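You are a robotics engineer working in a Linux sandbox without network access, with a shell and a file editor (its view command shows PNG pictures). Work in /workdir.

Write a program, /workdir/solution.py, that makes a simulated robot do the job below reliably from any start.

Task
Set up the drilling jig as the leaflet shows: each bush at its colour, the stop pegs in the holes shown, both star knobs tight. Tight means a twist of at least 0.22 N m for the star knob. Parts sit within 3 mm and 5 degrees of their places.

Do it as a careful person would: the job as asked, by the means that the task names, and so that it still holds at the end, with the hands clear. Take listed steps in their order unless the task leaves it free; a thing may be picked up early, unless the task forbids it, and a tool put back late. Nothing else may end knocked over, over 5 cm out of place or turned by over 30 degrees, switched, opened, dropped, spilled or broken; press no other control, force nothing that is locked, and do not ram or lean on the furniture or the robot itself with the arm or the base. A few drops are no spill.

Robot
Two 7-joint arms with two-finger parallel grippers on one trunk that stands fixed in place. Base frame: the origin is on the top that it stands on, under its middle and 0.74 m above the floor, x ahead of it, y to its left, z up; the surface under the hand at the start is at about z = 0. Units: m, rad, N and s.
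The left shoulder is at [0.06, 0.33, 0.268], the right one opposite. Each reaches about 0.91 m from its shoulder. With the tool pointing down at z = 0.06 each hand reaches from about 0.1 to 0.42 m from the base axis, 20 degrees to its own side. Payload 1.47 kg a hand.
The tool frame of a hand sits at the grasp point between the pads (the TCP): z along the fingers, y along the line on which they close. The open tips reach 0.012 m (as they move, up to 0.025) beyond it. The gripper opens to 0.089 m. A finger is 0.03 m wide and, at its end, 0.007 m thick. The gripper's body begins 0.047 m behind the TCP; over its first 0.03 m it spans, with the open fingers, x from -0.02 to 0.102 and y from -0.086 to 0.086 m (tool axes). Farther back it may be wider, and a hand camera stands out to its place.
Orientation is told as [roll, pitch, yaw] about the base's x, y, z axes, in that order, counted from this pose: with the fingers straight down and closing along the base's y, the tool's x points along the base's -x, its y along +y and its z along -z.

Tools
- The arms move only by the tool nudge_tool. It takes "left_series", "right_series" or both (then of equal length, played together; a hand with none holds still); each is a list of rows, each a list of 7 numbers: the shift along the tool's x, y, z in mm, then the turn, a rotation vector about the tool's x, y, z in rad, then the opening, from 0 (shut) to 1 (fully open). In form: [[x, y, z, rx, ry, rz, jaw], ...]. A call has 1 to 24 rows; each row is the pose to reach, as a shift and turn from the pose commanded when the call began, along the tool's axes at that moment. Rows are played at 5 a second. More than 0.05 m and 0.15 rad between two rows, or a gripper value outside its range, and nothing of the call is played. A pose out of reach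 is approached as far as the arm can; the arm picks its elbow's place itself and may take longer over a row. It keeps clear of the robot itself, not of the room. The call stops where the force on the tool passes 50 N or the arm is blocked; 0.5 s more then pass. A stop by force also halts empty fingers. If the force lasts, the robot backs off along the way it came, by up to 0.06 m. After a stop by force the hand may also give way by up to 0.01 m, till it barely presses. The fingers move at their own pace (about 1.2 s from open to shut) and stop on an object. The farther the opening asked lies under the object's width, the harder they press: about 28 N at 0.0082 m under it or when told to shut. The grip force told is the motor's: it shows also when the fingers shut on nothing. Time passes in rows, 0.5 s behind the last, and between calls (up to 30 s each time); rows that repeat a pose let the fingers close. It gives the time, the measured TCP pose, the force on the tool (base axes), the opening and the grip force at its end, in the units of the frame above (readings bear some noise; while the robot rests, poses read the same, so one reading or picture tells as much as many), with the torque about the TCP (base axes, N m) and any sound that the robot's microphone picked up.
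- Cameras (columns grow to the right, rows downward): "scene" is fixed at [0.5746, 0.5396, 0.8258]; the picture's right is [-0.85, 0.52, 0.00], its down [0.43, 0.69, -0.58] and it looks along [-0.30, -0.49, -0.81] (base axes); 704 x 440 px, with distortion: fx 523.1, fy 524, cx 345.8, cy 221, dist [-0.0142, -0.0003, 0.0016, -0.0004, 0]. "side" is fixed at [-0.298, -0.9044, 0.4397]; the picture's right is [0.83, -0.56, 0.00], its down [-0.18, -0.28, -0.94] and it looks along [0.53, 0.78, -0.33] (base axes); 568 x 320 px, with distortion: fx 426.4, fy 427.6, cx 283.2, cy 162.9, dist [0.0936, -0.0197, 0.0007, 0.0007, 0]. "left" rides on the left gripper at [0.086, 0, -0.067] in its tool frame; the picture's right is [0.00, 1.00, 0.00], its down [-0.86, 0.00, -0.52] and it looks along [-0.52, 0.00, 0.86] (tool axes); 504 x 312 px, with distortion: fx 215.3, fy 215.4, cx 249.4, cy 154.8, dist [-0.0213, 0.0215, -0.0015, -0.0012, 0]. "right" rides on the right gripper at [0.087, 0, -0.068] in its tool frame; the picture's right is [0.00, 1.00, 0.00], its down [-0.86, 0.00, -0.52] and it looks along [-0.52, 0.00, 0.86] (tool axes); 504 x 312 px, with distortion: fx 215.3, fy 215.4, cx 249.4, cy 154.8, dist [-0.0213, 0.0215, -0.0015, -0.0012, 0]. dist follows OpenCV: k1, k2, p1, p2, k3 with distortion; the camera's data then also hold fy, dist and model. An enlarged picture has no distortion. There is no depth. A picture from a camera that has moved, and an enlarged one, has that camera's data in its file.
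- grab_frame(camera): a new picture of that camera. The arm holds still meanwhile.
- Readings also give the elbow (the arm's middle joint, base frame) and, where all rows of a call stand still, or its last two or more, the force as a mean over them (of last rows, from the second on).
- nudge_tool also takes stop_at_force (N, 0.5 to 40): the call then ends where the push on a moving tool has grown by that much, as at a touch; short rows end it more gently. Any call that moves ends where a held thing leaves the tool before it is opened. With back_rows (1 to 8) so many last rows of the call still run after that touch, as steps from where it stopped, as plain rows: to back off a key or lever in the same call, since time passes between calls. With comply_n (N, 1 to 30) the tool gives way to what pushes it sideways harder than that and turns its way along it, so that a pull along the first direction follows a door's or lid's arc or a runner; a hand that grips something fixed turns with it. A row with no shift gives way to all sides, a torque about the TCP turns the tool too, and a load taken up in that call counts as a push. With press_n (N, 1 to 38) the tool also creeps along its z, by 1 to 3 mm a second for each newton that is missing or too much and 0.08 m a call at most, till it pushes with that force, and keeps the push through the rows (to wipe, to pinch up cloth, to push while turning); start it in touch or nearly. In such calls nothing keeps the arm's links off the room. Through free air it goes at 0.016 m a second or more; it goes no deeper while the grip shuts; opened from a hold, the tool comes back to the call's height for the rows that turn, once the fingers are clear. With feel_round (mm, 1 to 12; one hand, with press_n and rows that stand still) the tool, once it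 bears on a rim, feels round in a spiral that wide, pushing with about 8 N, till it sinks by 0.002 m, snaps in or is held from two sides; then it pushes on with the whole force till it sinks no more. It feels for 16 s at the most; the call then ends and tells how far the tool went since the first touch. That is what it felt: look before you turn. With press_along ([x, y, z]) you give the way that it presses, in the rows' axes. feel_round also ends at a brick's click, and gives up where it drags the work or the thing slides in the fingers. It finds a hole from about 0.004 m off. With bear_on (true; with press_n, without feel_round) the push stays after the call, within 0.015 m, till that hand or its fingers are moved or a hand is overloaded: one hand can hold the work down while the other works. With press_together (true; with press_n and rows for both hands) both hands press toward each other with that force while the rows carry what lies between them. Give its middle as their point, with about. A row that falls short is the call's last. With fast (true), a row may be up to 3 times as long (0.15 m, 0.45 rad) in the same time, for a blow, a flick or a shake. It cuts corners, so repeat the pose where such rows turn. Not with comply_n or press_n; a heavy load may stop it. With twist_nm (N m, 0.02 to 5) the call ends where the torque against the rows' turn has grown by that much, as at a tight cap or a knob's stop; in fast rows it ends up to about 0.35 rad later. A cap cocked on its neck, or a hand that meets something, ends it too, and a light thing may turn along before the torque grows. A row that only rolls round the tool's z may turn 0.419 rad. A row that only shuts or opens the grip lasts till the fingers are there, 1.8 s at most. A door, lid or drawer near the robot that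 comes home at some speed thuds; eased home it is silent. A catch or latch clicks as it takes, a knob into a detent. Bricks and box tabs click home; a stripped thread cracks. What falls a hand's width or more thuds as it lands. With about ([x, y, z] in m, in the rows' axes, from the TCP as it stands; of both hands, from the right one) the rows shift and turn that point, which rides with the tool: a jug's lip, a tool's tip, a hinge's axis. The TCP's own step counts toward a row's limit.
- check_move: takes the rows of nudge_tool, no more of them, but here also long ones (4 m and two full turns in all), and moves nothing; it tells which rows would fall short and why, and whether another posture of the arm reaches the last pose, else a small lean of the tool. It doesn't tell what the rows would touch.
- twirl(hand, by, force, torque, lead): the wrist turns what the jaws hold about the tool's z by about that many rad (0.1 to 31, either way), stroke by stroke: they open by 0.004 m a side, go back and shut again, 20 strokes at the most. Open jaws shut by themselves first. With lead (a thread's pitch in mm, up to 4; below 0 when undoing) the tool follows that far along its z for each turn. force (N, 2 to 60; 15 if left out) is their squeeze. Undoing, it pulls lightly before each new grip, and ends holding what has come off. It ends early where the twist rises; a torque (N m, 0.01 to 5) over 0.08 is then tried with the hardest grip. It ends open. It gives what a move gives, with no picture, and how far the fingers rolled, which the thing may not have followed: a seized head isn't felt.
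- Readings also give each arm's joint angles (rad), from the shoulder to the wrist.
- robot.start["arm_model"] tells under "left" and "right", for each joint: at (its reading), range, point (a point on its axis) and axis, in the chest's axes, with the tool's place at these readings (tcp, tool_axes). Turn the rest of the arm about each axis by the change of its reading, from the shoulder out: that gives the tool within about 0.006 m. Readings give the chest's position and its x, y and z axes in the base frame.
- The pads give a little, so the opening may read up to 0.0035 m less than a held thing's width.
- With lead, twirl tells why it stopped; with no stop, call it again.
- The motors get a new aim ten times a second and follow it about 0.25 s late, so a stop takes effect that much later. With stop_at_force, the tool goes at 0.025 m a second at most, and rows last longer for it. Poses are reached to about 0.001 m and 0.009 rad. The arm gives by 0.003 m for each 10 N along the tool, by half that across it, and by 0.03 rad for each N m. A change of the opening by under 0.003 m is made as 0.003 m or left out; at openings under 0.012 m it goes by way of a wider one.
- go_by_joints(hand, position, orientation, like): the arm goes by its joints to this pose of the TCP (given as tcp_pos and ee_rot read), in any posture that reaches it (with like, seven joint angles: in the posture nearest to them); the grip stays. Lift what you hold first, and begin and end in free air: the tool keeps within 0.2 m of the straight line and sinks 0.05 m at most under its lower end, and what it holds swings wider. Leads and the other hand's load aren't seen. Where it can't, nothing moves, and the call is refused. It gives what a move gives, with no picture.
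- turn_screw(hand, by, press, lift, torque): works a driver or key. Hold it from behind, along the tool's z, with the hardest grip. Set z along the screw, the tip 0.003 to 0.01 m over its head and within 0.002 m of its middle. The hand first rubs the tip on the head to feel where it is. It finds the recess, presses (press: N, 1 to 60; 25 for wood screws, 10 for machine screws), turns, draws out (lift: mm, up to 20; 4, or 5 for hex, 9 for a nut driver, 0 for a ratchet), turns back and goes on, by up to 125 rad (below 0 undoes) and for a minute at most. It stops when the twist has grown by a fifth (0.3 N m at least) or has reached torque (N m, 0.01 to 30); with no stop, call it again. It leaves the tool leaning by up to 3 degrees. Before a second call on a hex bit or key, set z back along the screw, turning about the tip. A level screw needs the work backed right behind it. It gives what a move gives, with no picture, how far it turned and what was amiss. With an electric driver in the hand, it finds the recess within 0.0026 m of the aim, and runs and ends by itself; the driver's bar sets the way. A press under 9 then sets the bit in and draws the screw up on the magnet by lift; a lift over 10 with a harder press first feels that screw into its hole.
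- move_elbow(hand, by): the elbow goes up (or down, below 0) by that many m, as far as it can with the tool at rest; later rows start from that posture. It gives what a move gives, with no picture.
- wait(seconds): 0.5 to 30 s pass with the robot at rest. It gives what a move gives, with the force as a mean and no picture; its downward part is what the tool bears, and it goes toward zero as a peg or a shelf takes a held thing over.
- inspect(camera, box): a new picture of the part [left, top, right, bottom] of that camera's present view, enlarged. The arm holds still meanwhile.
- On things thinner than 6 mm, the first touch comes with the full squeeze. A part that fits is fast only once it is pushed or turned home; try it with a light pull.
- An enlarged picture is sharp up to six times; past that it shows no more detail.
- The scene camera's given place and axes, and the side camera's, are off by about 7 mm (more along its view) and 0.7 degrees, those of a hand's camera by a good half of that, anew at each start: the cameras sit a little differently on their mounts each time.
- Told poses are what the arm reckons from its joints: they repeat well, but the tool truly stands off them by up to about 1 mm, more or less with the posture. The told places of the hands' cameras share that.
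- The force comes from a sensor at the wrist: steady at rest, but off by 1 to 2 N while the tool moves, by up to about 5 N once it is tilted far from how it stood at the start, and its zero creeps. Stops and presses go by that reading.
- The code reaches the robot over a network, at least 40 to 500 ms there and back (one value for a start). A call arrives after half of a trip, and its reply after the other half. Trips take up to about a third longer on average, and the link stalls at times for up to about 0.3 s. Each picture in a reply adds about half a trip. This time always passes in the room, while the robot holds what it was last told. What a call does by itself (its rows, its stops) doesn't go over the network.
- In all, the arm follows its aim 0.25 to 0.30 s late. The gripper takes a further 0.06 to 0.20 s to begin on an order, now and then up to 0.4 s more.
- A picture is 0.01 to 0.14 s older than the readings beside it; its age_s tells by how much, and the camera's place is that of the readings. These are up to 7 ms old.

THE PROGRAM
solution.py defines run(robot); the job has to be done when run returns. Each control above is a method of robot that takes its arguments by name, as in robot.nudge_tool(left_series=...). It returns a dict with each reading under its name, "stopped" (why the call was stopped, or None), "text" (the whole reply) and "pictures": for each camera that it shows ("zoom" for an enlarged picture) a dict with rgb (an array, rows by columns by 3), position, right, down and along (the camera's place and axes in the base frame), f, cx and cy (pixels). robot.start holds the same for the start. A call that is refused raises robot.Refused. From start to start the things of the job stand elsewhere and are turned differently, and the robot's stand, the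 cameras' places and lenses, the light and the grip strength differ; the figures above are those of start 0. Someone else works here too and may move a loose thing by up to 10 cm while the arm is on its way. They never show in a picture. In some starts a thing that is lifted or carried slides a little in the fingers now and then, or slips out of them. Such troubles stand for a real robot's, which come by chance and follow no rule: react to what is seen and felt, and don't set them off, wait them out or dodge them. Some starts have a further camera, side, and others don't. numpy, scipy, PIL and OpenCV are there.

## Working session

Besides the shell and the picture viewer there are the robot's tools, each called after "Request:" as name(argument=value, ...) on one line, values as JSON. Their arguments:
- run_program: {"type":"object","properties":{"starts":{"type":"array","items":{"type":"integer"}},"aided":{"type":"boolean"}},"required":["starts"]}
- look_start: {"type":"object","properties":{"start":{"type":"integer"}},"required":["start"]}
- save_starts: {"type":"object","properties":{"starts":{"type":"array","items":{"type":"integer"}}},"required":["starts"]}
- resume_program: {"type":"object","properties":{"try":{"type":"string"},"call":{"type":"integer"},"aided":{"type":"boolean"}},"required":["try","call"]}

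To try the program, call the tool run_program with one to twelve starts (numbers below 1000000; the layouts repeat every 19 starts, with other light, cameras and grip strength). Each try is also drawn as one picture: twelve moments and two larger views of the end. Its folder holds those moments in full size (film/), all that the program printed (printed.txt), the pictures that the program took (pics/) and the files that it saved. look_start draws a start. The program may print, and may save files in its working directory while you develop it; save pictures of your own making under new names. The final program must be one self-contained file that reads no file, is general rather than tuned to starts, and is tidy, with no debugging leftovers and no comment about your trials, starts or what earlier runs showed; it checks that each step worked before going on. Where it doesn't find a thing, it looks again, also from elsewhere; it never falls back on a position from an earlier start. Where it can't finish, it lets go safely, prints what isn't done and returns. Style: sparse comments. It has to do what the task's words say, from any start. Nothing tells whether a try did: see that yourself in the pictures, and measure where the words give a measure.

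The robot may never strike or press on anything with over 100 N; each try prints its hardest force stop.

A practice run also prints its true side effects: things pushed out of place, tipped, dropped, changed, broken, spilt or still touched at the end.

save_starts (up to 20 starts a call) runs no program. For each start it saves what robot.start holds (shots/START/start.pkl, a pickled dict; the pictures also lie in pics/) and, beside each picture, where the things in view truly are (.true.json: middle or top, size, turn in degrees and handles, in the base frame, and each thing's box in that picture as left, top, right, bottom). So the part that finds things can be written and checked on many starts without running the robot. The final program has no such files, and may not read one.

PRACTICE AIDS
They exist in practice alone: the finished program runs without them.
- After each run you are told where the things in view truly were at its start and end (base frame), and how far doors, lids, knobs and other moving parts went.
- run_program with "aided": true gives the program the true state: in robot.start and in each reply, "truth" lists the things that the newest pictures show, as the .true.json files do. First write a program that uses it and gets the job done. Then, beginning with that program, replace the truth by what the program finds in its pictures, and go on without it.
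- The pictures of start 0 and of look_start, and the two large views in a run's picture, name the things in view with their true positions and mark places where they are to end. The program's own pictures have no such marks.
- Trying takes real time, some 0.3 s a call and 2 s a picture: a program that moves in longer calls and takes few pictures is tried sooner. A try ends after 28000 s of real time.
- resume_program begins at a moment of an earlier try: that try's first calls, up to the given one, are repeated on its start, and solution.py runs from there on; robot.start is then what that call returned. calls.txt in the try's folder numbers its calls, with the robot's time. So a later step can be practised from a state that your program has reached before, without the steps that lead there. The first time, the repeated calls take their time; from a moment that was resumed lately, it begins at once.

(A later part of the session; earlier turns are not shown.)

```bash
cd /workdir && wc -l src/*.py && cat mk && cat src/00_head.py src/10_geom.py src/12_solids.py src/14_parts.py
```

```text
    13 src/00_head.py
   113 src/10_geom.py
   125 src/12_solids.py
   172 src/14_parts.py
    55 src/20_chain.py
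   182 src/22_arm.py
   164 src/24_room.py
    98 src/30_fit.py
   169 src/32_find.py
   313 src/40_eyes.py
   228 src/50_grips.py
   188 src/52_hands.py
   224 src/54_fitter.py
   153 src/60_job.py
  2197 total
#!/bin/bash
cd /workdir
python3 - "$@" <<'PY'
import sys,glob
parts=[open(f).read().strip('\n') for f in sorted(glob.glob('src/*.py'))]
open('lib.py','w').write('\n\n\n'.join(parts)+'\n')
parts+=[open(f).read().strip('\n') for f in sys.argv[1:]]
open('solution.py','w').write('\n\n\n'.join(parts)+'\n')
PY
python3 -m py_compile solution.py && wc -l solution.py
"""Sets up the drilling jig as its leaflet shows. Lengths are in metres, poses are 4x4 matrices."""
import functools
import itertools

import cv2
import numpy as np
from scipy import ndimage
from scipy.optimize import least_squares
from scipy.spatial.transform import Rotation

MM = 1e-3
X, Y, Z = np.eye(3)
DOWN = np.diag([-1.0, 1.0, -1.0])
# ---------------------------------------------------------------- geometry

def unit(v):
    v = np.asarray(v, float)
    return v / (np.linalg.norm(v, axis=-1, keepdims=True) + 1e-12)


def wrap(angle, period=2 * np.pi):
    return (angle + period / 2) % period - period / 2


def turn(vector):
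    return cv2.Rodrigues(np.asarray(vector, float))[0]


def turn_of(R):
    return Rotation.from_matrix(R).as_rotvec()


def pose(p=(0, 0, 0), R=None):
    T = np.eye(4)
    T[:3, 3] = p
    if R is not None:
        T[:3, :3] = R
    return T


def flat_pose(x, y, z, yaw=0.0):
    return pose((x, y, z), turn(Z * yaw))


def inv(T):
    return pose(-T[:3, :3].T @ T[:3, 3], T[:3, :3].T)


def apply(T, points):
    return np.asarray(points, float) @ T[:3, :3].T + T[:3, 3]


def shifted(T, by):
    return pose(T[:3, 3] + by, T[:3, :3])


def backed(T, by):
    """A tool pose drawn back along its own axis."""
    return shifted(T, -by * T[:3, 2])


def yaw_of(T):
    return np.arctan2(T[1, 0], T[0, 0])


def tilt_of(T):
    return np.arccos(np.clip(T[2, 2], -1, 1))


def between(A, B):
    """Distance and angle between two poses."""
    return np.linalg.norm(B[:3, 3] - A[:3, 3]), np.linalg.norm(turn_of(A[:3, :3].T @ B[:3, :3]))


def blend(A, B, s):
    return pose(A[:3, 3] + s * (B[:3, 3] - A[:3, 3]), A[:3, :3] @ turn(s * turn_of(A[:3, :3].T @ B[:3, :3])))


def tool_down(yaw, pitch=0.0):
    return turn(Z * yaw) @ turn(Y * pitch) @ DOWN


class View:
    """A picture with its camera. The camera's pose is the told one times the mount's correction."""

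    def __init__(self, data, mount=None, hue=None):
        self.rgb = np.asarray(data['rgb'])
        self.height, self.width = self.rgb.shape[:2]
        u, _, vt = np.linalg.svd(np.column_stack([data['right'], data['down'], data['along']]))
        self.told = pose(data['position'], u @ vt)
        self.mount = np.eye(4) if mount is None else mount
        self.f = np.array([data['f'], data.get('fy', data['f'])])
        self.centre = np.array([data['cx'], data['cy']], float)
        self.dist = np.asarray(data.get('dist', np.zeros(5)), float)
        self.hue, self.screens, self.maps = hue, [], {}

    @property
    def T(self):
        return self.told @ self.mount

    def _distort(self, n):
        k1, k2, p1, p2, k3 = self.dist
        x, y = n[..., 0], n[..., 1]
        r2 = np.minimum(x * x + y * y, 2.5)
        g = 1 + r2 * (k1 + r2 * (k2 + r2 * k3))
        return np.stack([x * g + 2 * p1 * x * y + p2 * (r2 + 2 * x * x),
                         y * g + p1 * (r2 + 2 * y * y) + 2 * p2 * x * y], -1)

    def project(self, points):
        c = apply(inv(self.T), points)
        n = c[..., :2] / np.maximum(c[..., 2:], 1e-4)
        return (self._distort(n) if self.dist.any() else n) * self.f + self.centre

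    def rays(self, pixels):
        seen = (np.asarray(pixels, float) - self.centre) / self.f
        n = seen
        for _ in range(6 if self.dist.any() else 0):
            n = n + seen - self._distort(n)
        return unit(np.concatenate([n, np.ones(n.shape[:-1] + (1,))], -1) @ self.T[:3, :3].T)

    def on_level(self, pixels, z):
        d, eye = self.rays(pixels), self.T[:3, 3]
        return eye + d * ((z - eye[2]) / np.minimum(d[..., 2:], -1e-3))

    def inside(self, pixels, margin=0):
        return ((pixels >= margin) & (pixels <= np.array([self.width, self.height]) - 1 - margin)).all(-1)
class Solid:
    """A box, or a cylinder along its z (round)."""

    def __init__(self, T, half, round=False):
        self.T, self.half, self.round = T, np.asarray(half, float), round

    def moved(self, T):
        return Solid(T @ self.T, self.half, self.round)

    def distance(self, points):
        p = (points - self.T[:3, 3]) @ self.T[:3, :3]
        if self.round:
            d = np.stack([np.hypot(p[..., 0], p[..., 1]), np.abs(p[..., 2])], -1) - self.half[1:]
        else:
            d = np.abs(p) - self.half
        return np.linalg.norm(np.maximum(d, 0), axis=-1) + np.minimum(d.max(-1), 0)

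    def hides(self, eye, points, grow=0.0):
        back = inv(self.T)
        o = apply(back, eye)
        d = apply(back, points) - o
        d[np.abs(d) < 1e-9] = 1e-9
        half = self.half + grow
        a, b = (-half - o) / d, (half - o) / d
        enter, leave = np.minimum(a, b).max(-1), np.maximum(a, b).min(-1)
        if self.round:
            dd = (d[..., :2] ** 2).sum(-1)
            mid = -(d[..., :2] @ o[:2]) / dd
            room = mid ** 2 - (o[:2] @ o[:2] - half[0] ** 2) / dd
            span = np.where(room > 0, np.sqrt(np.abs(room)), -1)
            enter, leave = np.maximum(enter, mid - span), np.minimum(leave, mid + span)
        return (enter < leave) & (enter < 1) & (leave > 0)

    def surface(self, step):
        along = [np.linspace(-h, h, max(2, int(2 * h / step) + 2)) for h in self.half]
        if self.round:
            angles = np.linspace(0, 2 * np.pi, max(10, int(6.3 * self.half[0] / step)), endpoint=False)
            rim = self.half[0] * np.column_stack([np.cos(angles), np.sin(angles)])
            p = np.array([[*xy, z] for z in along[2] for xy in rim] + [[0, 0, z] for z in along[2][[0, -1]]])
        else:
            p = np.stack(np.meshgrid(*along), -1).reshape(-1, 3)
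            p = p[(np.abs(p) > self.half - 1e-9).any(1)]
        return apply(self.T, p)

    def faces(self):
        """Points well inside the faces, and their normals."""
        if self.round:
            out = [np.array([np.cos(a), np.sin(a), 0]) for a in np.arange(12) * np.pi / 6]
            rows = [(0.8 * o + s * Z, s * Z) for o in out for s in (-1, 1)] + [(o, o) for o in out]
        else:
            steps = [np.linspace(-0.8, 0.8, int(np.clip(h / 0.012 + 2, 2, 6))) for h in self.half]
            rows = [(p, s * np.eye(3)[k]) for k in range(3) for s in (-1, 1)
                    for p in itertools.product(*steps[:k], [s], *steps[k + 1:])]
        points, normals = map(np.array, zip(*rows))
        return apply(self.T, points * self.half), normals @ self.T[:3, :3].T


def box(x, y, z):
    """A box from its three ranges in mm."""
    r = np.array([x, y, z], float) * MM
    return Solid(pose(r.mean(1)), np.abs(r[:, 1] - r[:, 0]) / 2)


def rod(radius, z, at=(0, 0)):
    """An upright cylinder, in mm."""
    return Solid(pose(np.array([*at, (z[0] + z[1]) / 2]) * MM), np.array([radius, radius, (z[1] - z[0]) / 2]) * MM, True)


def outline(corners, step, dark=0, closed=True):
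    """Edge samples (point, tangent, dark) along a polygon in mm; dark is 1 where its inside is the darker side."""
    c = np.array(corners, float) * MM
    rows = []
    for a, b in zip(c, np.roll(c, -1, 0) if closed else c[1:]):
        n = max(1, round(np.linalg.norm(b - a) / (step * MM)))
        rows += [[*(a + (b - a) * (i + 0.5) / n), *unit(b - a), dark] for i in range(n)]
    return np.array(rows)


def ring(radius, z, at=(0, 0), dark=0, n=36):
    a = (np.arange(n) + 0.5) * 2 * np.pi / n
    c, s = np.cos(a), np.sin(a)
    return np.column_stack([(at[0] + radius * c) * MM, (at[1] + radius * s) * MM, np.full(n, z * MM),
                            -s, c, np.zeros(n), np.full(n, dark)])


def frame(half_x, half_y, z, step, dark=0):
    return outline([(-half_x, -half_y, z), (half_x, -half_y, z), (half_x, half_y, z), (-half_x, half_y, z)], step, dark)


def posts(half_x, half_y, z, step):
    return np.vstack([outline([(i * half_x, j * half_y, z[0]), (i * half_x, j * half_y, z[1])], step, closed=False)
                      for i in (-1, 1) for j in (-1, 1)])


class Shape:
    """A part's solids and edges in its own frame. Barrels are rods whose outlines show; the coat bears the paint."""

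    def __init__(self, paint, solids, edges, barrels=(), coat=None, from_below=None):
        self.paint, self.solids, self.barrels = paint, solids, barrels
        self.edges, self.from_below = np.vstack(edges), np.vstack(from_below or edges)
        self.faces, self.middle = (coat or solids[0]).faces(), solids[0].T[:3, 3]
        self.hull = np.vstack([s.surface(0.005 if s.round else 1) for s in solids] + [e[:, :3] for e in from_below or ()])
        self.radius = np.linalg.norm(self.hull - self.middle, axis=1).max()

    def faces_seen(self, T, eye):
        """Painted points in sight, and weights that favour the well lit ones."""
        points, normals = apply(T, self.faces[0]), self.faces[1] @ T[:3, :3].T
        weights = (unit(eye - points) * normals).sum(1) * (0.15 + np.maximum(normals[:, 2], 0))
        return points[weights > 0.01], weights[weights > 0.01]

    def seen_from(self, eye):
        rows = [self.edges if eye[2] > self.middle[2] else self.from_below]
        for b in self.barrels:
            to_eye, r = (eye - b.T[:3, 3])[:2], b.half[0]
            if np.linalg.norm(to_eye) > 3 * r:
                swing = np.arccos(r / np.linalg.norm(to_eye))
                for a in np.arctan2(to_eye[1], to_eye[0]) + np.array([-swing, swing]):
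                    line = np.array([[*(b.T[:3, 3] + [r * np.cos(a), r * np.sin(a), z]), 0, 0, 1, 0]
                                     for z in np.linspace(-0.8, 0.8, 7) * b.half[2]])
                    before_body = b.T[:2, 3].any() and self.solids[0].hides(eye, 2 * line[:, :3] - eye)[3]
                    rows += [line] * (not before_body)
        rows = np.vstack(rows)
        for s in self.solids:
            rows = rows[~s.hides(eye, rows[:, :3], -0.15 * MM)]
        return rows
# ---------------------------------------------------------------- the parts, in mm; z is up as assembled

PLATE_TOP, BAR_TOP, STUD_TOP = 18.0, 62.0, 73.0
STUDS = [(10, 100), (10, -100)]
PEG_HOLES = [(-42, y) for y in (80, 40, 0, -40, -80)]
BUSH_HOLES = [(0, y) for y in (54, 18, -18, -54)]
HOLDER_HOLES = [(-24, y) for y in range(-100, 101, 40)]
BORES = {'red': 2.9, 'yellow': 3.9, 'green': 4.95, 'blue': 5.95}

NAMES = {'fence': 'fence', 'riser': 'riser block', 'bar': 'guide bar', 'washer': 'washer', 'knob': 'star knob',
         'peg': 'stop peg', **{colour: colour + ' bush' for colour in BORES}}
SHANKS = {'fence': 13.0, 'peg': 14.0, **dict.fromkeys(BORES, 13.5)}
STAND_HEIGHTS = {'bar': 20.0, 'washer': 22.0}
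BAR_REST = [box((-11, 11), (-88, 88), (-20, -1))] + [box((-30, 30), (y - 7, y + 7), (-20, 0)) for y in (-82, 82)]
WASHER_STAND = [box((-45, 45), (-20, 20), (0, 12))] + [rod(6, (12, 21), (x, 0)) for x in (-24, 24)]

# The leaflet's frame lies at the middle of its lower edge; in SHEET, x runs up the sheet and y to its left.
SHEET = pose((-0.002, 0, 0.005), turn(Y * np.radians(30 - 90)))
PLAN, PLAN_SCALE = SHEET @ pose((0.0482, -0.1007, 0)), 0.4875
LEAFLET_SOLIDS = [box((0, 300), (-212, 212), (-55, 1)).moved(SHEET), box((62, 200), (-212, 212), (0, 110)),
                  box((122, 200), (-212, 212), (0, 215))]


def star(radius, lobe, z):
    a = np.arange(72) * np.pi / 36
    r = radius + lobe * np.cos(6 * a)
    return outline(np.column_stack([r * np.cos(a), r * np.sin(a), np.full(72, z)]), 99)


def bush_shape(colour):
    head, shank, bore = rod(11, (13.9, 26.1)), rod(7.9, (1.1, 13.9)), BORES[colour]
    return Shape(colour, [rod(10.5, (13.9, 26.5)), head, shank, rod(6.8, (0, 1.1))],
                 [ring(10.5, 26.5), ring(bore, 26.5, dark=1), ring(10.95, 13.9), ring(7.95, 1.1, n=24), ring(bore, 0, dark=1, n=24)],
                 [head, shank])


def peg_shape():
    head, shank = rod(10.9, (14.7, 31.2)), rod(7.9, (2, 14.7))
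    return Shape('brass', [head, shank, rod(6, (0, 32))], [ring(10.85, 31.2, n=48), ring(10.9, 14.7), ring(7.9, 2, n=24)],
                 [head, shank])


def fence_shape():
    pins = [rod(3.8, (0, 13), (0, y)) for y in (-50, 50)]
    ends = [outline([(-9, y, 13), (9, y, 13), (9, y, 37), (-9, y, 37)], 1.5) for y in (-75, 75)]
    sides = [outline([(x, -75, z), (x, 75, z)], 4, closed=False) for x in (-9, 9) for z in (13, 37)]
    return Shape('beech', [box((-9, 9), (-75, 75), (13, 37))] + pins, ends + sides, pins)


def knob_shape():
    hub, flange = rod(9.4, (4, 12)), rod(9, (0, 4))
    lobes = [rod(4.8, (13.2, 23.7), (15.2 * np.cos(a), 15.2 * np.sin(a))) for a in np.arange(6) * np.pi / 3]
    return Shape('black', [rod(16, (12, 25)), hub, flange] + lobes,
                 [ring(8.1, 25, dark=-1), ring(4.3, 25, dark=1), star(16.75, 1.85, 25), star(18.15, 2, 13)[::2], ring(9, 0), ring(9.4, 4)],
                 [hub] + lobes, from_below=[ring(9.05, 0), ring(4.25, 0, dark=1), ring(9.4, 4), ring(9.4, 12, dark=1, n=24),
                                            star(17.15, 1.85, 12), star(18, 2, 23.7)])


def leaflet_shape():
    edges = outline([(0, -210, 0), (297, -210, 0), (297, 210, 0), (0, 210, 0)], 10)
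    edges[:, :3], edges[:, 3:6] = apply(SHEET, edges[:, :3]), edges[:, 3:6] @ SHEET[:3, :3].T
    return Shape('grey', [box((0, 297), (-210, 210), (-1, 0)).moved(SHEET)], [edges])


SHAPES = {
    'plate': Shape('birch', [box((-70, 70), (-140, 140), (0, PLATE_TOP))] + [rod(4, (PLATE_TOP, STUD_TOP), s) for s in STUDS],
                   [frame(70.1, 140.1, PLATE_TOP, 6, -1)] + [ring(8.1, PLATE_TOP, h, 1, 24) for h in PEG_HOLES]
                   + [ring(4.0, PLATE_TOP, (32, y), 1, 16) for y in (-50, 50)]),
    'leaflet': leaflet_shape(),
    'plan': Shape('beech', [box((-34, 34), (-68, 68), (-1, 0))], [frame(70 * PLAN_SCALE, 140 * PLAN_SCALE, 0, 3, 1)]),
    'holder': Shape('pine', [box((-44, 44), (-122, 122), (0, 22))],
                    [frame(44, 122, 22, 6, -1)] + [ring(8.5, 22, h, 1, 12) for h in HOLDER_HOLES]),
    'fence': fence_shape(),
    'riser': Shape('beech', [box((-18, 18), (-18, 18), (0, 30))],
                   [frame(18, 18, 30, 2), ring(4.5, 30, dark=1), frame(18, 18, 0, 4), posts(18, 18, (0, 30), 4),
                    ring(4.5, 0, dark=1)]),
    'bar': Shape('grey', [box((-19, 19), (-120, 120), (0, 14))],
                 [frame(19, 120, 14, 4)] + [ring(8.2, 14, h) for h in BUSH_HOLES]
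                 + [ring(4.5, 14, (0, y), n=20) for y in (-100, 100)], coat=box((-11.9, 11.9), (-140, 140), (0, 14))),
    'washer': Shape('grey', [rod(12, (0, 2.5))], [ring(12, 2.5, n=48), ring(12, 0), ring(4.3, 2.5, n=24), ring(4.3, 0, n=24)]),
    'knob': knob_shape(),
    'peg': peg_shape(),
    **{colour: bush_shape(colour) for colour in BORES},
}


FENCE_FLIP = pose(Z * 0.05, turn(Y * np.pi))
# Points in the fence's pins, with a row of points to either side of them.
PIN_POINTS = np.array([[(x, y + dy + aside, z) for y in (-50, 50) for x, dy in ((0, 0), (2, 0), (-2, 0), (0, 2), (0, -2))
                        for z in (1.5, 4, 6.5, 9)] for aside in (-16, 0, 16)]) * MM


def resting(kind, tip, yaws, lift=0.0):
    """Poses of a part tipped about its y by so many degrees, with its middle over the origin."""
    shape = SHAPES[kind]
    R = turn(Y * np.radians(tip)) @ turn(Z * (np.pi / 6 if kind == 'knob' and 0 < tip < 180 else 0))
    middle = R @ shape.middle
    T = pose((-middle[0], -middle[1], lift * MM - (shape.hull @ R.T)[:, 2].min()), R)
    return [flat_pose(0, 0, 0, np.radians(yaw)) @ T for yaw in yaws]


ROUND = ('peg', 'washer', *BORES)
STANCES = {
    'plate': [(0, range(-12, 13, 3))], 'leaflet': [(0, range(-21, 22, 3))], 'holder': [(0, range(0, 360, 4))],
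    'fence': [(0, range(0, 180, 4)), (90, range(0, 360, 4)), (180, range(0, 180, 4))],
    'riser': [(0, range(0, 90, 9)), (90, range(0, 180, 9))],
    'bar': [(0, range(0, 180, 3), lift) for lift in (STAND_HEIGHTS['bar'], 0)],
    'washer': [(0, [0], lift) for lift in (STAND_HEIGHTS['washer'], 0)],
    'knob': [(0, range(0, 60, 10)), (180, range(0, 60, 10)), (56, range(0, 360, 12)), (90, range(0, 360, 12))],
    'peg': [(0, [0]), (180, [0]), (90, range(0, 360, 12))],
    **{colour: [(0, [0]), (180, [0]), (78, range(0, 360, 12)), (90, range(0, 360, 12))] for colour in BORES},
}
RESTS = {kind: [resting(kind, *stance) for stance in stances] for kind, stances in STANCES.items()}
# A part that has fallen may also lean on something.
LEANS = {kind: [resting(kind, tip, range(0, 360, 24)) for tip in tips]
         for kind, tips in {'washer': (18, 40, 65, 90), 'knob': (18, 35, 115, 155), 'riser': (18, 45, 72),
                            **dict.fromkeys(('peg', *BORES), (18, 50, 115, 155))}.items()}


class Thing:
    def __init__(self, kind, T, score=1.0):
        self.kind, self.T, self.score = kind, T, score
        self.shape, self.name = SHAPES[kind], NAMES.get(kind, kind)
        self.fitted = self.tight = self.doubtful = False

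    def solids(self, T=None):
        own = [rod(20, (12, 25)), rod(9.4, (0, 12))] if self.kind == 'knob' else self.shape.solids
        return [s.moved(self.T if T is None else T) for s in own]

    @property
    def middle(self):
        return apply(self.T, self.shape.middle)


# ---------------------------------------------------------------- the robot's hand

FULL_GAP = 0.0888


def tip_reach(gap):
    """How far the fingertips reach beyond the TCP; the fingers swing on a link."""
    return np.sqrt(0.055 ** 2 - (gap / 2 - 0.009) ** 2) - 0.0299


def finger_solids(gap):
    h, tip = gap / 2 / MM, tip_reach(gap) / MM
    parts = [((-16, 16), (h, h + 7), (tip - 42, tip)), ((-9, 9), (h + 6, h + 13), (tip - 45, tip - 10)),
             ((-16, 16), (h, h + 21), (tip - 70, tip - 42)), ((-9, 9), (h + 20, h + 34), (tip - 80, tip - 53)),
             ((-9, 9), (h + 33, min(h + 52, 87)), (tip - 95, tip - 63))]
    return [box(x, side * np.array(y), z) for x, y, z in parts for side in (-1, 1)]


HAND_BODY = [box((-24, 33), (-55, 55), (-87, -47)), box((-38, 39), (-55, 55), (-165, -87)),
             box((-58, -30), (-28, 28), (-126, -86)), box((75, 114), (-15, 15), (-104, -66)),
             box((38, 80), (-7, 7), (-132, -96))]
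HAND_POINTS = np.vstack([s.surface(0.011) for s in HAND_BODY])
OPEN_TIPS = np.array([(x, y, 0.01) for x in (-0.016, 0.016) for y in (-0.052, -0.044, 0.044, 0.052)])


@functools.lru_cache(maxsize=None)
def finger_points(gap_mm):
    return np.vstack([s.surface(0.004 if i < 4 else 0.008) for i, s in enumerate(finger_solids(gap_mm * MM))])


def clearance(points, solids, cap=0.05):
    """The least distance from points to solids, told up to cap."""
    low, high = points.min(0), points.max(0)
    middle, radius = (low + high) / 2, np.linalg.norm(high - low) / 2
    for s in solids:
        if s.distance(middle) - radius < cap:
            cap = min(cap, s.distance(points).min())
    return cap
```

```bash
cd /workdir && cat src/20_chain.py src/22_arm.py src/24_room.py
```

```text
# ---------------------------------------------------------------- kinematics

class Chain:
    """One arm's joints, from the robot's own description."""

    def __init__(self, model, chest):
        self.at, self.limits = np.array(model['at']), np.array(model['range'])
        self.points, self.axes = apply(chest, model['point']), unit(model['axis']) @ chest[:3, :3].T
        u, _, vt = np.linalg.svd(np.array(model['tool_axes']).T)
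        self.tool = chest @ pose(model['tcp'], u @ vt)
        self.base = self.points[0] * [1, 1, 0]
        self.spin = np.sign(self.axes[6] @ self.tool[:3, 2])

    def forward(self, q):
        R, t = np.eye(3), np.zeros(3)
        points, axes = np.empty((7, 3)), np.empty((7, 3))
        for i in range(7):
            points[i], axes[i] = R @ self.points[i] + t, R @ self.axes[i]
            R = R @ turn(self.axes[i] * (q[i] - self.at[i]))
            t = points[i] - R @ self.points[i]
        return pose(t, R) @ self.tool, points, axes

    def solve(self, T, q, wish=None, steps=40):
        """Joint angles for a pose, reached from q, or None. wish: a joint and the angle that it should have."""
        q = np.array(q, float)
        for i in range(steps):
            now, points, axes = self.forward(q)
            miss = np.r_[T[:3, 3] - now[:3, 3], 0.25 * cv2.Rodrigues(T[:3, :3] @ now[:3, :3].T)[0].ravel()]
            J = np.vstack([np.cross(axes, now[:3, 3] - points).T, 0.25 * axes.T])
            back = J.T @ np.linalg.inv(J @ J.T + 2e-5 * np.eye(6))
            step = back @ miss
            if wish is not None and i < steps - 8:
                j, angle = wish
                free = (np.eye(7) - back @ J)[j]
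                step += free * (angle - q[j] - step[j]) / (free[j] + 0.02)
            if np.linalg.norm(miss) < 3e-4 and np.abs(step).max() < 0.01:
                return q
            q += step * min(1, 0.4 / np.abs(step).max())
        return None

    def margin(self, q):
        return np.minimum(q - self.limits[:, 0], self.limits[:, 1] - q)

    def posture(self, T):
        """An elbow-up posture for a pose, or None."""
        wrist = T[:3, 3] - 0.247 * T[:3, 2] - self.base
        heading = np.arctan2(wrist[1], wrist[0]) * self.axes[0, 2]
        far = np.clip(np.hypot(*wrist[:2]) / 0.7, 0, 1)
        q = np.array([heading, 1.8 * far - 0.7, 0, 3.3 - 2.3 * far, 0, 0.6, 0])
        q[6] = self.spin * np.arctan2(*(self.forward(q)[0][:3, :3].T @ T[:3, 0])[1::-1])
        q = self.solve(T, q, (2, 0.0))
        if q is None:
            return None
        q[[0, 2, 4, 6]] = wrap(q[[0, 2, 4, 6]])
        return q if self.margin(q).min() > 0.0 else None
# ---------------------------------------------------------------- moving and looking

class Trouble(Exception):
    """A step that did not work."""


class Refusal(Trouble):
    """A call that the robot would not make; nothing has moved."""


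class Cornered(Trouble):
    """A part that the fingers cannot get hold of where it lies."""


class Missing(Trouble):
    """A part that is nowhere to be seen."""


def subdivide(start, poses, step=0.045, swing=0.135):
    out = []
    for end in poses:
        distance, angle = between(start, end)
        n = max(1, int(np.ceil(max(distance / step, angle / swing))))
        out += [blend(start, end, (i + 1) / n) for i in range(n)]
        start = end
    return out


class Arm:
    def __init__(self, robot, state, side):
        self.robot, self.state, self.side = robot, state, side
        chest = pose(state['chest position'], np.array(state['chest axes']).T)
        self.chain = Chain(state['arm_model'][side], chest)
        self.base = self.chain.base
        self.lens = state['pictures'][side]
        self.camera = inv(self.T) @ View(self.lens).told
        self.mount, self.offset, self.hue = np.eye(4), np.zeros(3), None
        self.opening, self.shallow = FULL_GAP, False
        self.held = self.grip = self.grasp = self.width = self.bias = self.origin = self.plate = None
        self.aim = self.T

    @property
    def T(self):
        angles = self.state[self.side + '_ee_rot']
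        return pose(self.state[self.side + '_tcp_pos'], Rotation.from_euler('xyz', angles).as_matrix() @ DOWN)

    @property
    def q(self):
        return np.array(self.state[self.side + '_joint angles'])

    @property
    def gap(self):
        return self.state[self.side + '_finger_gap']

    @property
    def force(self):
        return np.array(self.state[self.side + '_contact_force'])

    @property
    def torque(self):
        return np.array(self.state[self.side + '_ft_torque'])

    @property
    def is_empty(self):
        return self.gap < self.width - (3 if self.shallow else 5) * MM

    def call(self, name, **arguments):
        try:
            reply = getattr(self.robot, name)(**arguments)
        except self.robot.Refused as refusal:
            raise Refusal(f'{name} was refused: {refusal}')
        self.state.update({k: v for k, v in reply.items() if k != 'pictures'})
        return reply

    def rows(self, poses):
        back, jaw = inv(self.aim), float(np.clip(self.opening / FULL_GAP, 0, 1))
        steps = [back @ T for T in poses]
        return {self.side + '_series': [[*map(float, D[:3, 3] / MM), *map(float, turn_of(D[:3, :3])), jaw] for D in steps]}

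    def aimed_at(self, T, reply):
        """Keeps track of the commanded pose, which rows start from."""
        distance, angle = between(T, self.T)
        loaded = np.linalg.norm(self.force) > 3
        if "row's line" in reply['text'] and between(self.aim, T)[0] > 1e-5:
            way = T[:3, 3] - self.aim[:3, 3]
            T = blend(self.aim, T, (self.T - self.aim)[:3, 3] @ way / (way @ way))
            distance, angle = between(T, self.T)
        lost = not loaded and (distance > 2.5 * MM or angle > 0.02)
        self.aim = self.T if lost or 'now the measured one' in reply['text'] else T

    def nudge(self, poses, **options):
        reply = self.call('nudge_tool', **self.rows(poses), **options)
        self.aimed_at(poses[-1], reply)
        return reply

    def follow(self, poses, step=0.045, swing=0.135, **options):
        """Goes through the poses on straight lines. Returns why it was stopped, or None."""
        rest = subdivide(self.aim, poses, step, swing)
        while rest:
            n = max(1, min(next((i for i, T in enumerate(rest) if between(self.aim, T)[1] > 2.9), 24), 24))
            stopped = self.nudge(rest[:n], **options)['stopped']
            rest = rest[n:]
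            if stopped or (rest and between(self.aim, rest[0])[0] > step + 0.02):
                return stopped or 'fell short'
            rest = subdivide(self.aim, rest[:1], step + 0.004, swing + 0.01) + rest[1:]
        return None

    def set_gap(self, gap):
        self.opening = min(gap, FULL_GAP)
        self.nudge([self.aim] * 2)

    def reaches(self, poses):
        """Asks the robot whether it can follow these poses from where it stands."""
        try:
            return 'fall short' not in self.call('check_move', **self.rows(poses))['text']
        except Refusal:
            return False

    def go_by_joints(self, T, q):
        angles = Rotation.from_matrix(T[:3, :3] @ DOWN).as_euler('xyz')
        reply = self.call('go_by_joints', hand=self.side, position=T[:3, 3].tolist(), orientation=angles.tolist(),
                          like=[float(a) for a in q])
        self.aimed_at(T, reply)
        return reply['stopped']

    def polar(self, T):
        """A pose as seen from the arm's base: heading, radius, height, lean (2) and twist (0: camera outward)."""
        x, y, z = T[:3, 3] - self.base
        heading = np.arctan2(y, x)
        R = turn(-Z * heading) @ T[:3, :3]
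        lean = unit(np.cross(-Z, R[:, 2])) * np.arccos(np.clip(-R[2, 2], -1, 1))
        return np.array([heading, np.hypot(x, y), z, *lean[:2], yaw_of(turn(-lean) @ R)])

    def from_polar(self, heading, radius, height, lean_x=0.0, lean_y=0.0, twist=0.0):
        R = turn(Z * heading)
        return pose(self.base + R @ [radius, 0, height], R @ turn([lean_x, lean_y, 0]) @ tool_down(np.pi + twist))

    def view_from(self, T):
        """The view that the camera would have at this tool pose."""
        view = View(self.lens, self.mount)
        view.told = T @ self.camera
        return view

    def look(self, points=None, most=6.0):
        """A picture, enlarged round the given points."""
        whole = self.view_from(self.T)
        size = np.array([whole.width, whole.height])
        if points is not None:
            pixels = np.clip(whole.project(points), 0, size)
            half = size / 2 * np.clip((np.ptp(pixels, axis=0) / size).max(), 1 / most, 1)
            middle = np.clip((pixels.min(0) + pixels.max(0)) / 2, half, size - half)
        if points is None or half[0] > 0.47 * size[0]:
            data = self.call('grab_frame', camera=self.side)['pictures'][self.side]
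        else:
            corners = [int(round(v)) for v in (*(middle - half), *(middle + half))]
            data = self.call('inspect', camera=self.side, box=corners)['pictures']['zoom']
        view = View(data, self.mount, self.hue)
        view.told = shifted(view.told, -self.offset)
        view.tool, view.reading = view.told @ inv(self.camera), self.T[:3, 3]
        view.screens = [s.moved(view.tool) for s in finger_solids(self.gap)]
        return view

    def align(self, views):
        """Takes out the fixed step between the told places of camera and tool, found from views at several headings."""
        A = np.vstack([np.hstack([np.eye(3), view.tool[:3, :3]]) for view in views] + [0.1 * np.eye(6)])
        steps = np.concatenate([view.tool[:3, 3] - view.reading for view in views] + [np.zeros(6)])
        fixed, riding = np.linalg.lstsq(A, steps, rcond=None)[0].reshape(2, 3)
        self.offset, self.camera = self.offset + fixed, shifted(self.camera, riding)
        log('aligned', self.side, fixed * 1e3, riding * 1e3)
        for view in views:
            view.told = shifted(view.told, -fixed)
            view.tool = view.told @ inv(self.camera)

    def links(self, q):
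        """Points that lie within 0.05 of the skin of the upper arm, elbow, forearm and wrist."""
        T, p, axes = self.chain.forward(q)
        over = p[6] - 0.11 * T[:3, 2]
        along = unit(axes[4] * np.sign(axes[4] @ (p[4] - p[3])))
        line = [p[1], p[2], p[3], p[4] - 0.28 * along, p[4], over, p[6]]
        wide = [(p[3], axes[3] * 0.065), (p[4] - 0.28 * along, axes[3] * 0.055), (p[4], axes[5] * 0.04)]
        pairs = list(zip(line, line[1:])) + [(c - d, c + d) for c, d in wide]
        return np.vstack([np.linspace(a, b, 5) for a, b in pairs])
# ---------------------------------------------------------------- the room, and ways through it

POLE = [rod(45, (0, 60)), box((-110, 60), (-32, 32), (45, 115)),
        Solid(pose((-0.105, 0, 0.45), turn(Y * -0.27)), (0.024, 0.024, 0.37), True)]
TABLE = box((-2000, 2000), (-2000, 2000), (-500, 0))
# The plate is screwed to the bench, so these are told in its frame: the walls, the corner with the tin, the top.
WALLS = [box((385, 2000), (-2000, 2000), (0, 2000)), box((-2000, 2000), (675, 2000), (0, 2000)), rod(48, (0, 65), (300, 540))]
BENCH = (-0.38, 0.35), (-0.625, 0.625)


class Room:
    """What is known to stand on the bench, and the two arms."""

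    def __init__(self, robot):
        state = dict(robot.start)
        self.arms = [Arm(robot, state, side) for side in ('left', 'right')]
        self.things, self.plate, self.leaflet, self.stands = [], None, None, {}
        self.bases = [s.moved(pose(arm.base)) for arm in self.arms for s in (rod(66, (0, 30)), rod(56, (0, 330)))]

    def other(self, arm):
        return self.arms[arm is self.arms[0]]

    def tall(self):
        """The leaflet and the walls; until they are found, wherever they may be."""
        if self.plate is None:
            return POLE + [box((620, 2000), (-2000, 2000), (0, 2000)), box((-2000, 2000), (500, 2000), (0, 2000)),
                           box((380, 800), (-700, 700), (0, 270))]
        return POLE + self.card() + [s.moved(self.plate.T) for s in WALLS]

    def card(self):
        if self.leaflet is None:
            return [box((110, 400), (-330, 330), (0, 270)).moved(self.plate.T)]
        return [s.moved(self.leaflet) for s in LEAFLET_SOLIDS]

    def fixtures(self):
        return [s for solids in self.stands.values() for s in solids]

    def solids(self, without=()):
        return [TABLE] + self.tall() + self.fixtures() + self.low(without) + self.bases

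    def low(self, without=()):
        held = [arm.held for arm in self.arms]
        return [s for t in self.things if t not in without and t not in held for s in t.solids()]

    def all_of(self, kind):
        return [t for t in self.things if t.kind == kind]

    def hand_points(self, arm, gap=None, load=True):
        points = [HAND_POINTS, finger_points(round((arm.gap if gap is None else gap) / MM))]
        if load and arm.held:
            points += [s.surface(0.008) for s in arm.held.solids(arm.grasp)]
        return np.vstack(points)

    def hand_solids(self, arm):
        own = HAND_BODY + finger_solids(arm.gap) + (arm.held.solids(arm.grasp) if arm.held else [])
        return [s.moved(arm.T) for s in own]

    def bars(self, arm):
        """What the arm's links have to keep away from."""
        return [TABLE] + self.tall() + [s for s in self.bases if s.distance(arm.base) > 0.1]

    def line_is_clear(self, start, end, points, solids):
        least = min(0.01, *(clearance(apply(T, points), solids) - 0.001 for T in (start, end)))
        return all(clearance(apply(T, points), solids) >= least for T in subdivide(start, [end], 0.015, 0.08))

    def swing_is_clear(self, arm, q0, q1, points, solids):
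        """Whether the hand and arm stay in free air, and near the straight line, while the joints go from q0 to q1."""
        steps = np.linspace(q0, q1, int(np.abs(q1 - q0).max() / 0.08) + 3)
        poses = [arm.chain.forward(q)[0] for q in steps]
        path = np.array([T[:3, 3] for T in poses])
        off_line = np.linalg.norm(np.cross(path - path[0], unit(path[-1] - path[0])), axis=1).max()
        if off_line > 0.16 or path[:, 2].min() < min(path[0, 2], path[-1, 2]) - 0.035:
            return False
        tall = self.bars(arm)
        room = min(0.06, *(clearance(arm.links(q)[5:], tall, 0.07) - 0.003 for q in (q0, q1)))
        least = min(0.03, *(clearance(apply(T, points), solids) - 0.004 for T in (poses[0], poses[-1])))
        return least > 0.006 and all(clearance(apply(T, points), solids) >= least for T in poses) \
            and all(clearance(arm.links(q)[5:], tall, 0.07) >= room for q in steps)

    def route(self, arm, goal):
        """Legs (pose, joint angles or None for a straight line) that lead to the goal; None if there is no way."""
        solids = self.solids() + self.hand_solids(self.other(arm))
        points = self.hand_points(arm, max(arm.gap, arm.opening) if arm.held is None else arm.gap)[::2]
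        here, there = arm.polar(arm.T), arm.polar(goal)
        distance, angle = between(arm.T, goal)
        if distance < 0.13 and angle < 0.5 and abs(here[5] - there[5]) < 1 \
                and self.line_is_clear(arm.T, goal, points, solids) and arm.reaches([goal]):
            return [(goal, None)]
        for radius, height in itertools.product((None, 0.3), (0.0, 0.15, 0.22, 0.34, 0.42)):
            up, over = (shifted(T, Z * max(0.0, height - T[2, 3])) for T in (arm.T, goal))
            stops = [over]
            if radius:
                middle = (here + there) / 2
                stops.insert(0, arm.from_polar(middle[0], radius, max(height, middle[2]), twist=middle[5]))
            angles = [arm.chain.solve(up, arm.q)] + [self.posture(arm, T) for T in stops]
            if any(q is None for q in angles) or (not height and min(here[2], there[2]) < 0.11):
                continue
            if (self.line_is_clear(arm.T, up, points, solids) and self.line_is_clear(over, goal, points, solids)
                    and all(self.swing_is_clear(arm, a, b, points, solids) for a, b in zip(angles, angles[1:]))
                    and (height <= here[2] or arm.reaches([up]))):
                return [(up, None)] * bool(height > here[2]) + list(zip(stops, angles[1:])) \
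                    + [(goal, None)] * bool(height > there[2])
        return None

    def travel(self, arm, goal, alone=True):
        """Takes the hand to the goal through free air. False if there is no way."""
        if alone:
            self.park(self.other(arm))
        legs = self.route(arm, goal)
        for T, q in legs or []:
            try:
                stopped = arm.follow([T]) if q is None else arm.go_by_joints(T, q)
            except Refusal:
                return False
            if stopped:
                raise Trouble(f'the {arm.side} arm was stopped on its way: {stopped}')
        return bool(legs) and between(arm.T, goal)[0] < 0.01

    def by_nearness(self, point):
        return sorted(self.arms, key=lambda arm: np.linalg.norm(point - arm.base))

    def park(self, arm):
        rest = arm.from_polar(0.0, 0.14, 0.56)
        if between(arm.T, rest)[0] < 0.01 or self.travel(arm, rest, alone=False):
            return
        arm.follow([shifted(arm.aim, Z * max(0.0, 0.38 - arm.T[2, 3]))], step=0.02, stop_at_force=8)
        if arm.T[2, 3] < 0.3 or arm.go_by_joints(rest, arm.chain.posture(rest)):
            raise Trouble(f'the {arm.side} arm cannot get out of the way')

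    def keeps_off_bases(self, arm, T):
        """Whether the robot lets the hand come so near to its two bases."""
        tips = apply(T, OPEN_TIPS)
        own, other = (np.linalg.norm((tips - a.base)[:, :2], axis=1).min() for a in (arm, self.other(arm)))
        wrist = np.linalg.norm((T[:3, 3] - 0.3 * T[:3, 2] - arm.base)[:2])
        return other > 0.15 and (T[2, 3] > 0.4 or (own > 0.083 and wrist > 0.184 - 0.4 * max(T[2, 3] - 0.04, 0)))

    def posture(self, arm, T):
        """A posture for the pose with room to spare at its joints and round its links, or None."""
        q = arm.chain.posture(T) if self.keeps_off_bases(arm, T) else None
        if q is None or (arm.chain.margin(q) < [0.1, 0.03, 0.1, 0.01, 0.1, 0.1, 0.25]).any():
            return None
        return q if clearance(arm.links(q)[5:], self.bars(arm), 0.07) > 0.06 else None

    def in_sight(self, eye, point, solids):
        return not any(s.hides(eye, np.array([point]))[0] for s in solids)

    def vantages(self, arm, point, distance, cost, pitches=(0.0, 0.2, 0.4, 0.54), screened=True):
        """Tool poses from which the camera sees the point, cheapest first; cost takes the way from point to camera."""
        heading = arm.polar(pose(point))[0]
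        solids, points = self.solids(), self.hand_points(arm)[::3]
        screens = (self.tall() if screened else POLE) + self.bases
        options = []
        for twist, pitch in itertools.product(np.linspace(-2.4, 2.4, 13), pitches):
            R = tool_down(heading + np.pi + twist, pitch)
            back = -R @ arm.camera[:3, :3] @ unit([0, -0.12, 1])
            T = pose(point + distance * back - R @ arm.camera[:3, 3], R)
            options.append((cost(back, R) + 0.03 * abs(arm.polar(T)[5] - arm.polar(arm.T)[5]), len(options), T, back))
        for _, _, T, back in sorted(options):
            if (self.in_sight(point + distance * back, point + 0.01 * back, screens)
                    and clearance(apply(T, points), solids) > 0.025 and self.posture(arm, T) is not None):
                yield T

    def go_to_see(self, arm, point, distance, cost=lambda back, R: 1 - back[2], **options):
        return any(self.travel(arm, T) for T in itertools.islice(self.vantages(arm, point, distance, cost, **options), 5))
```

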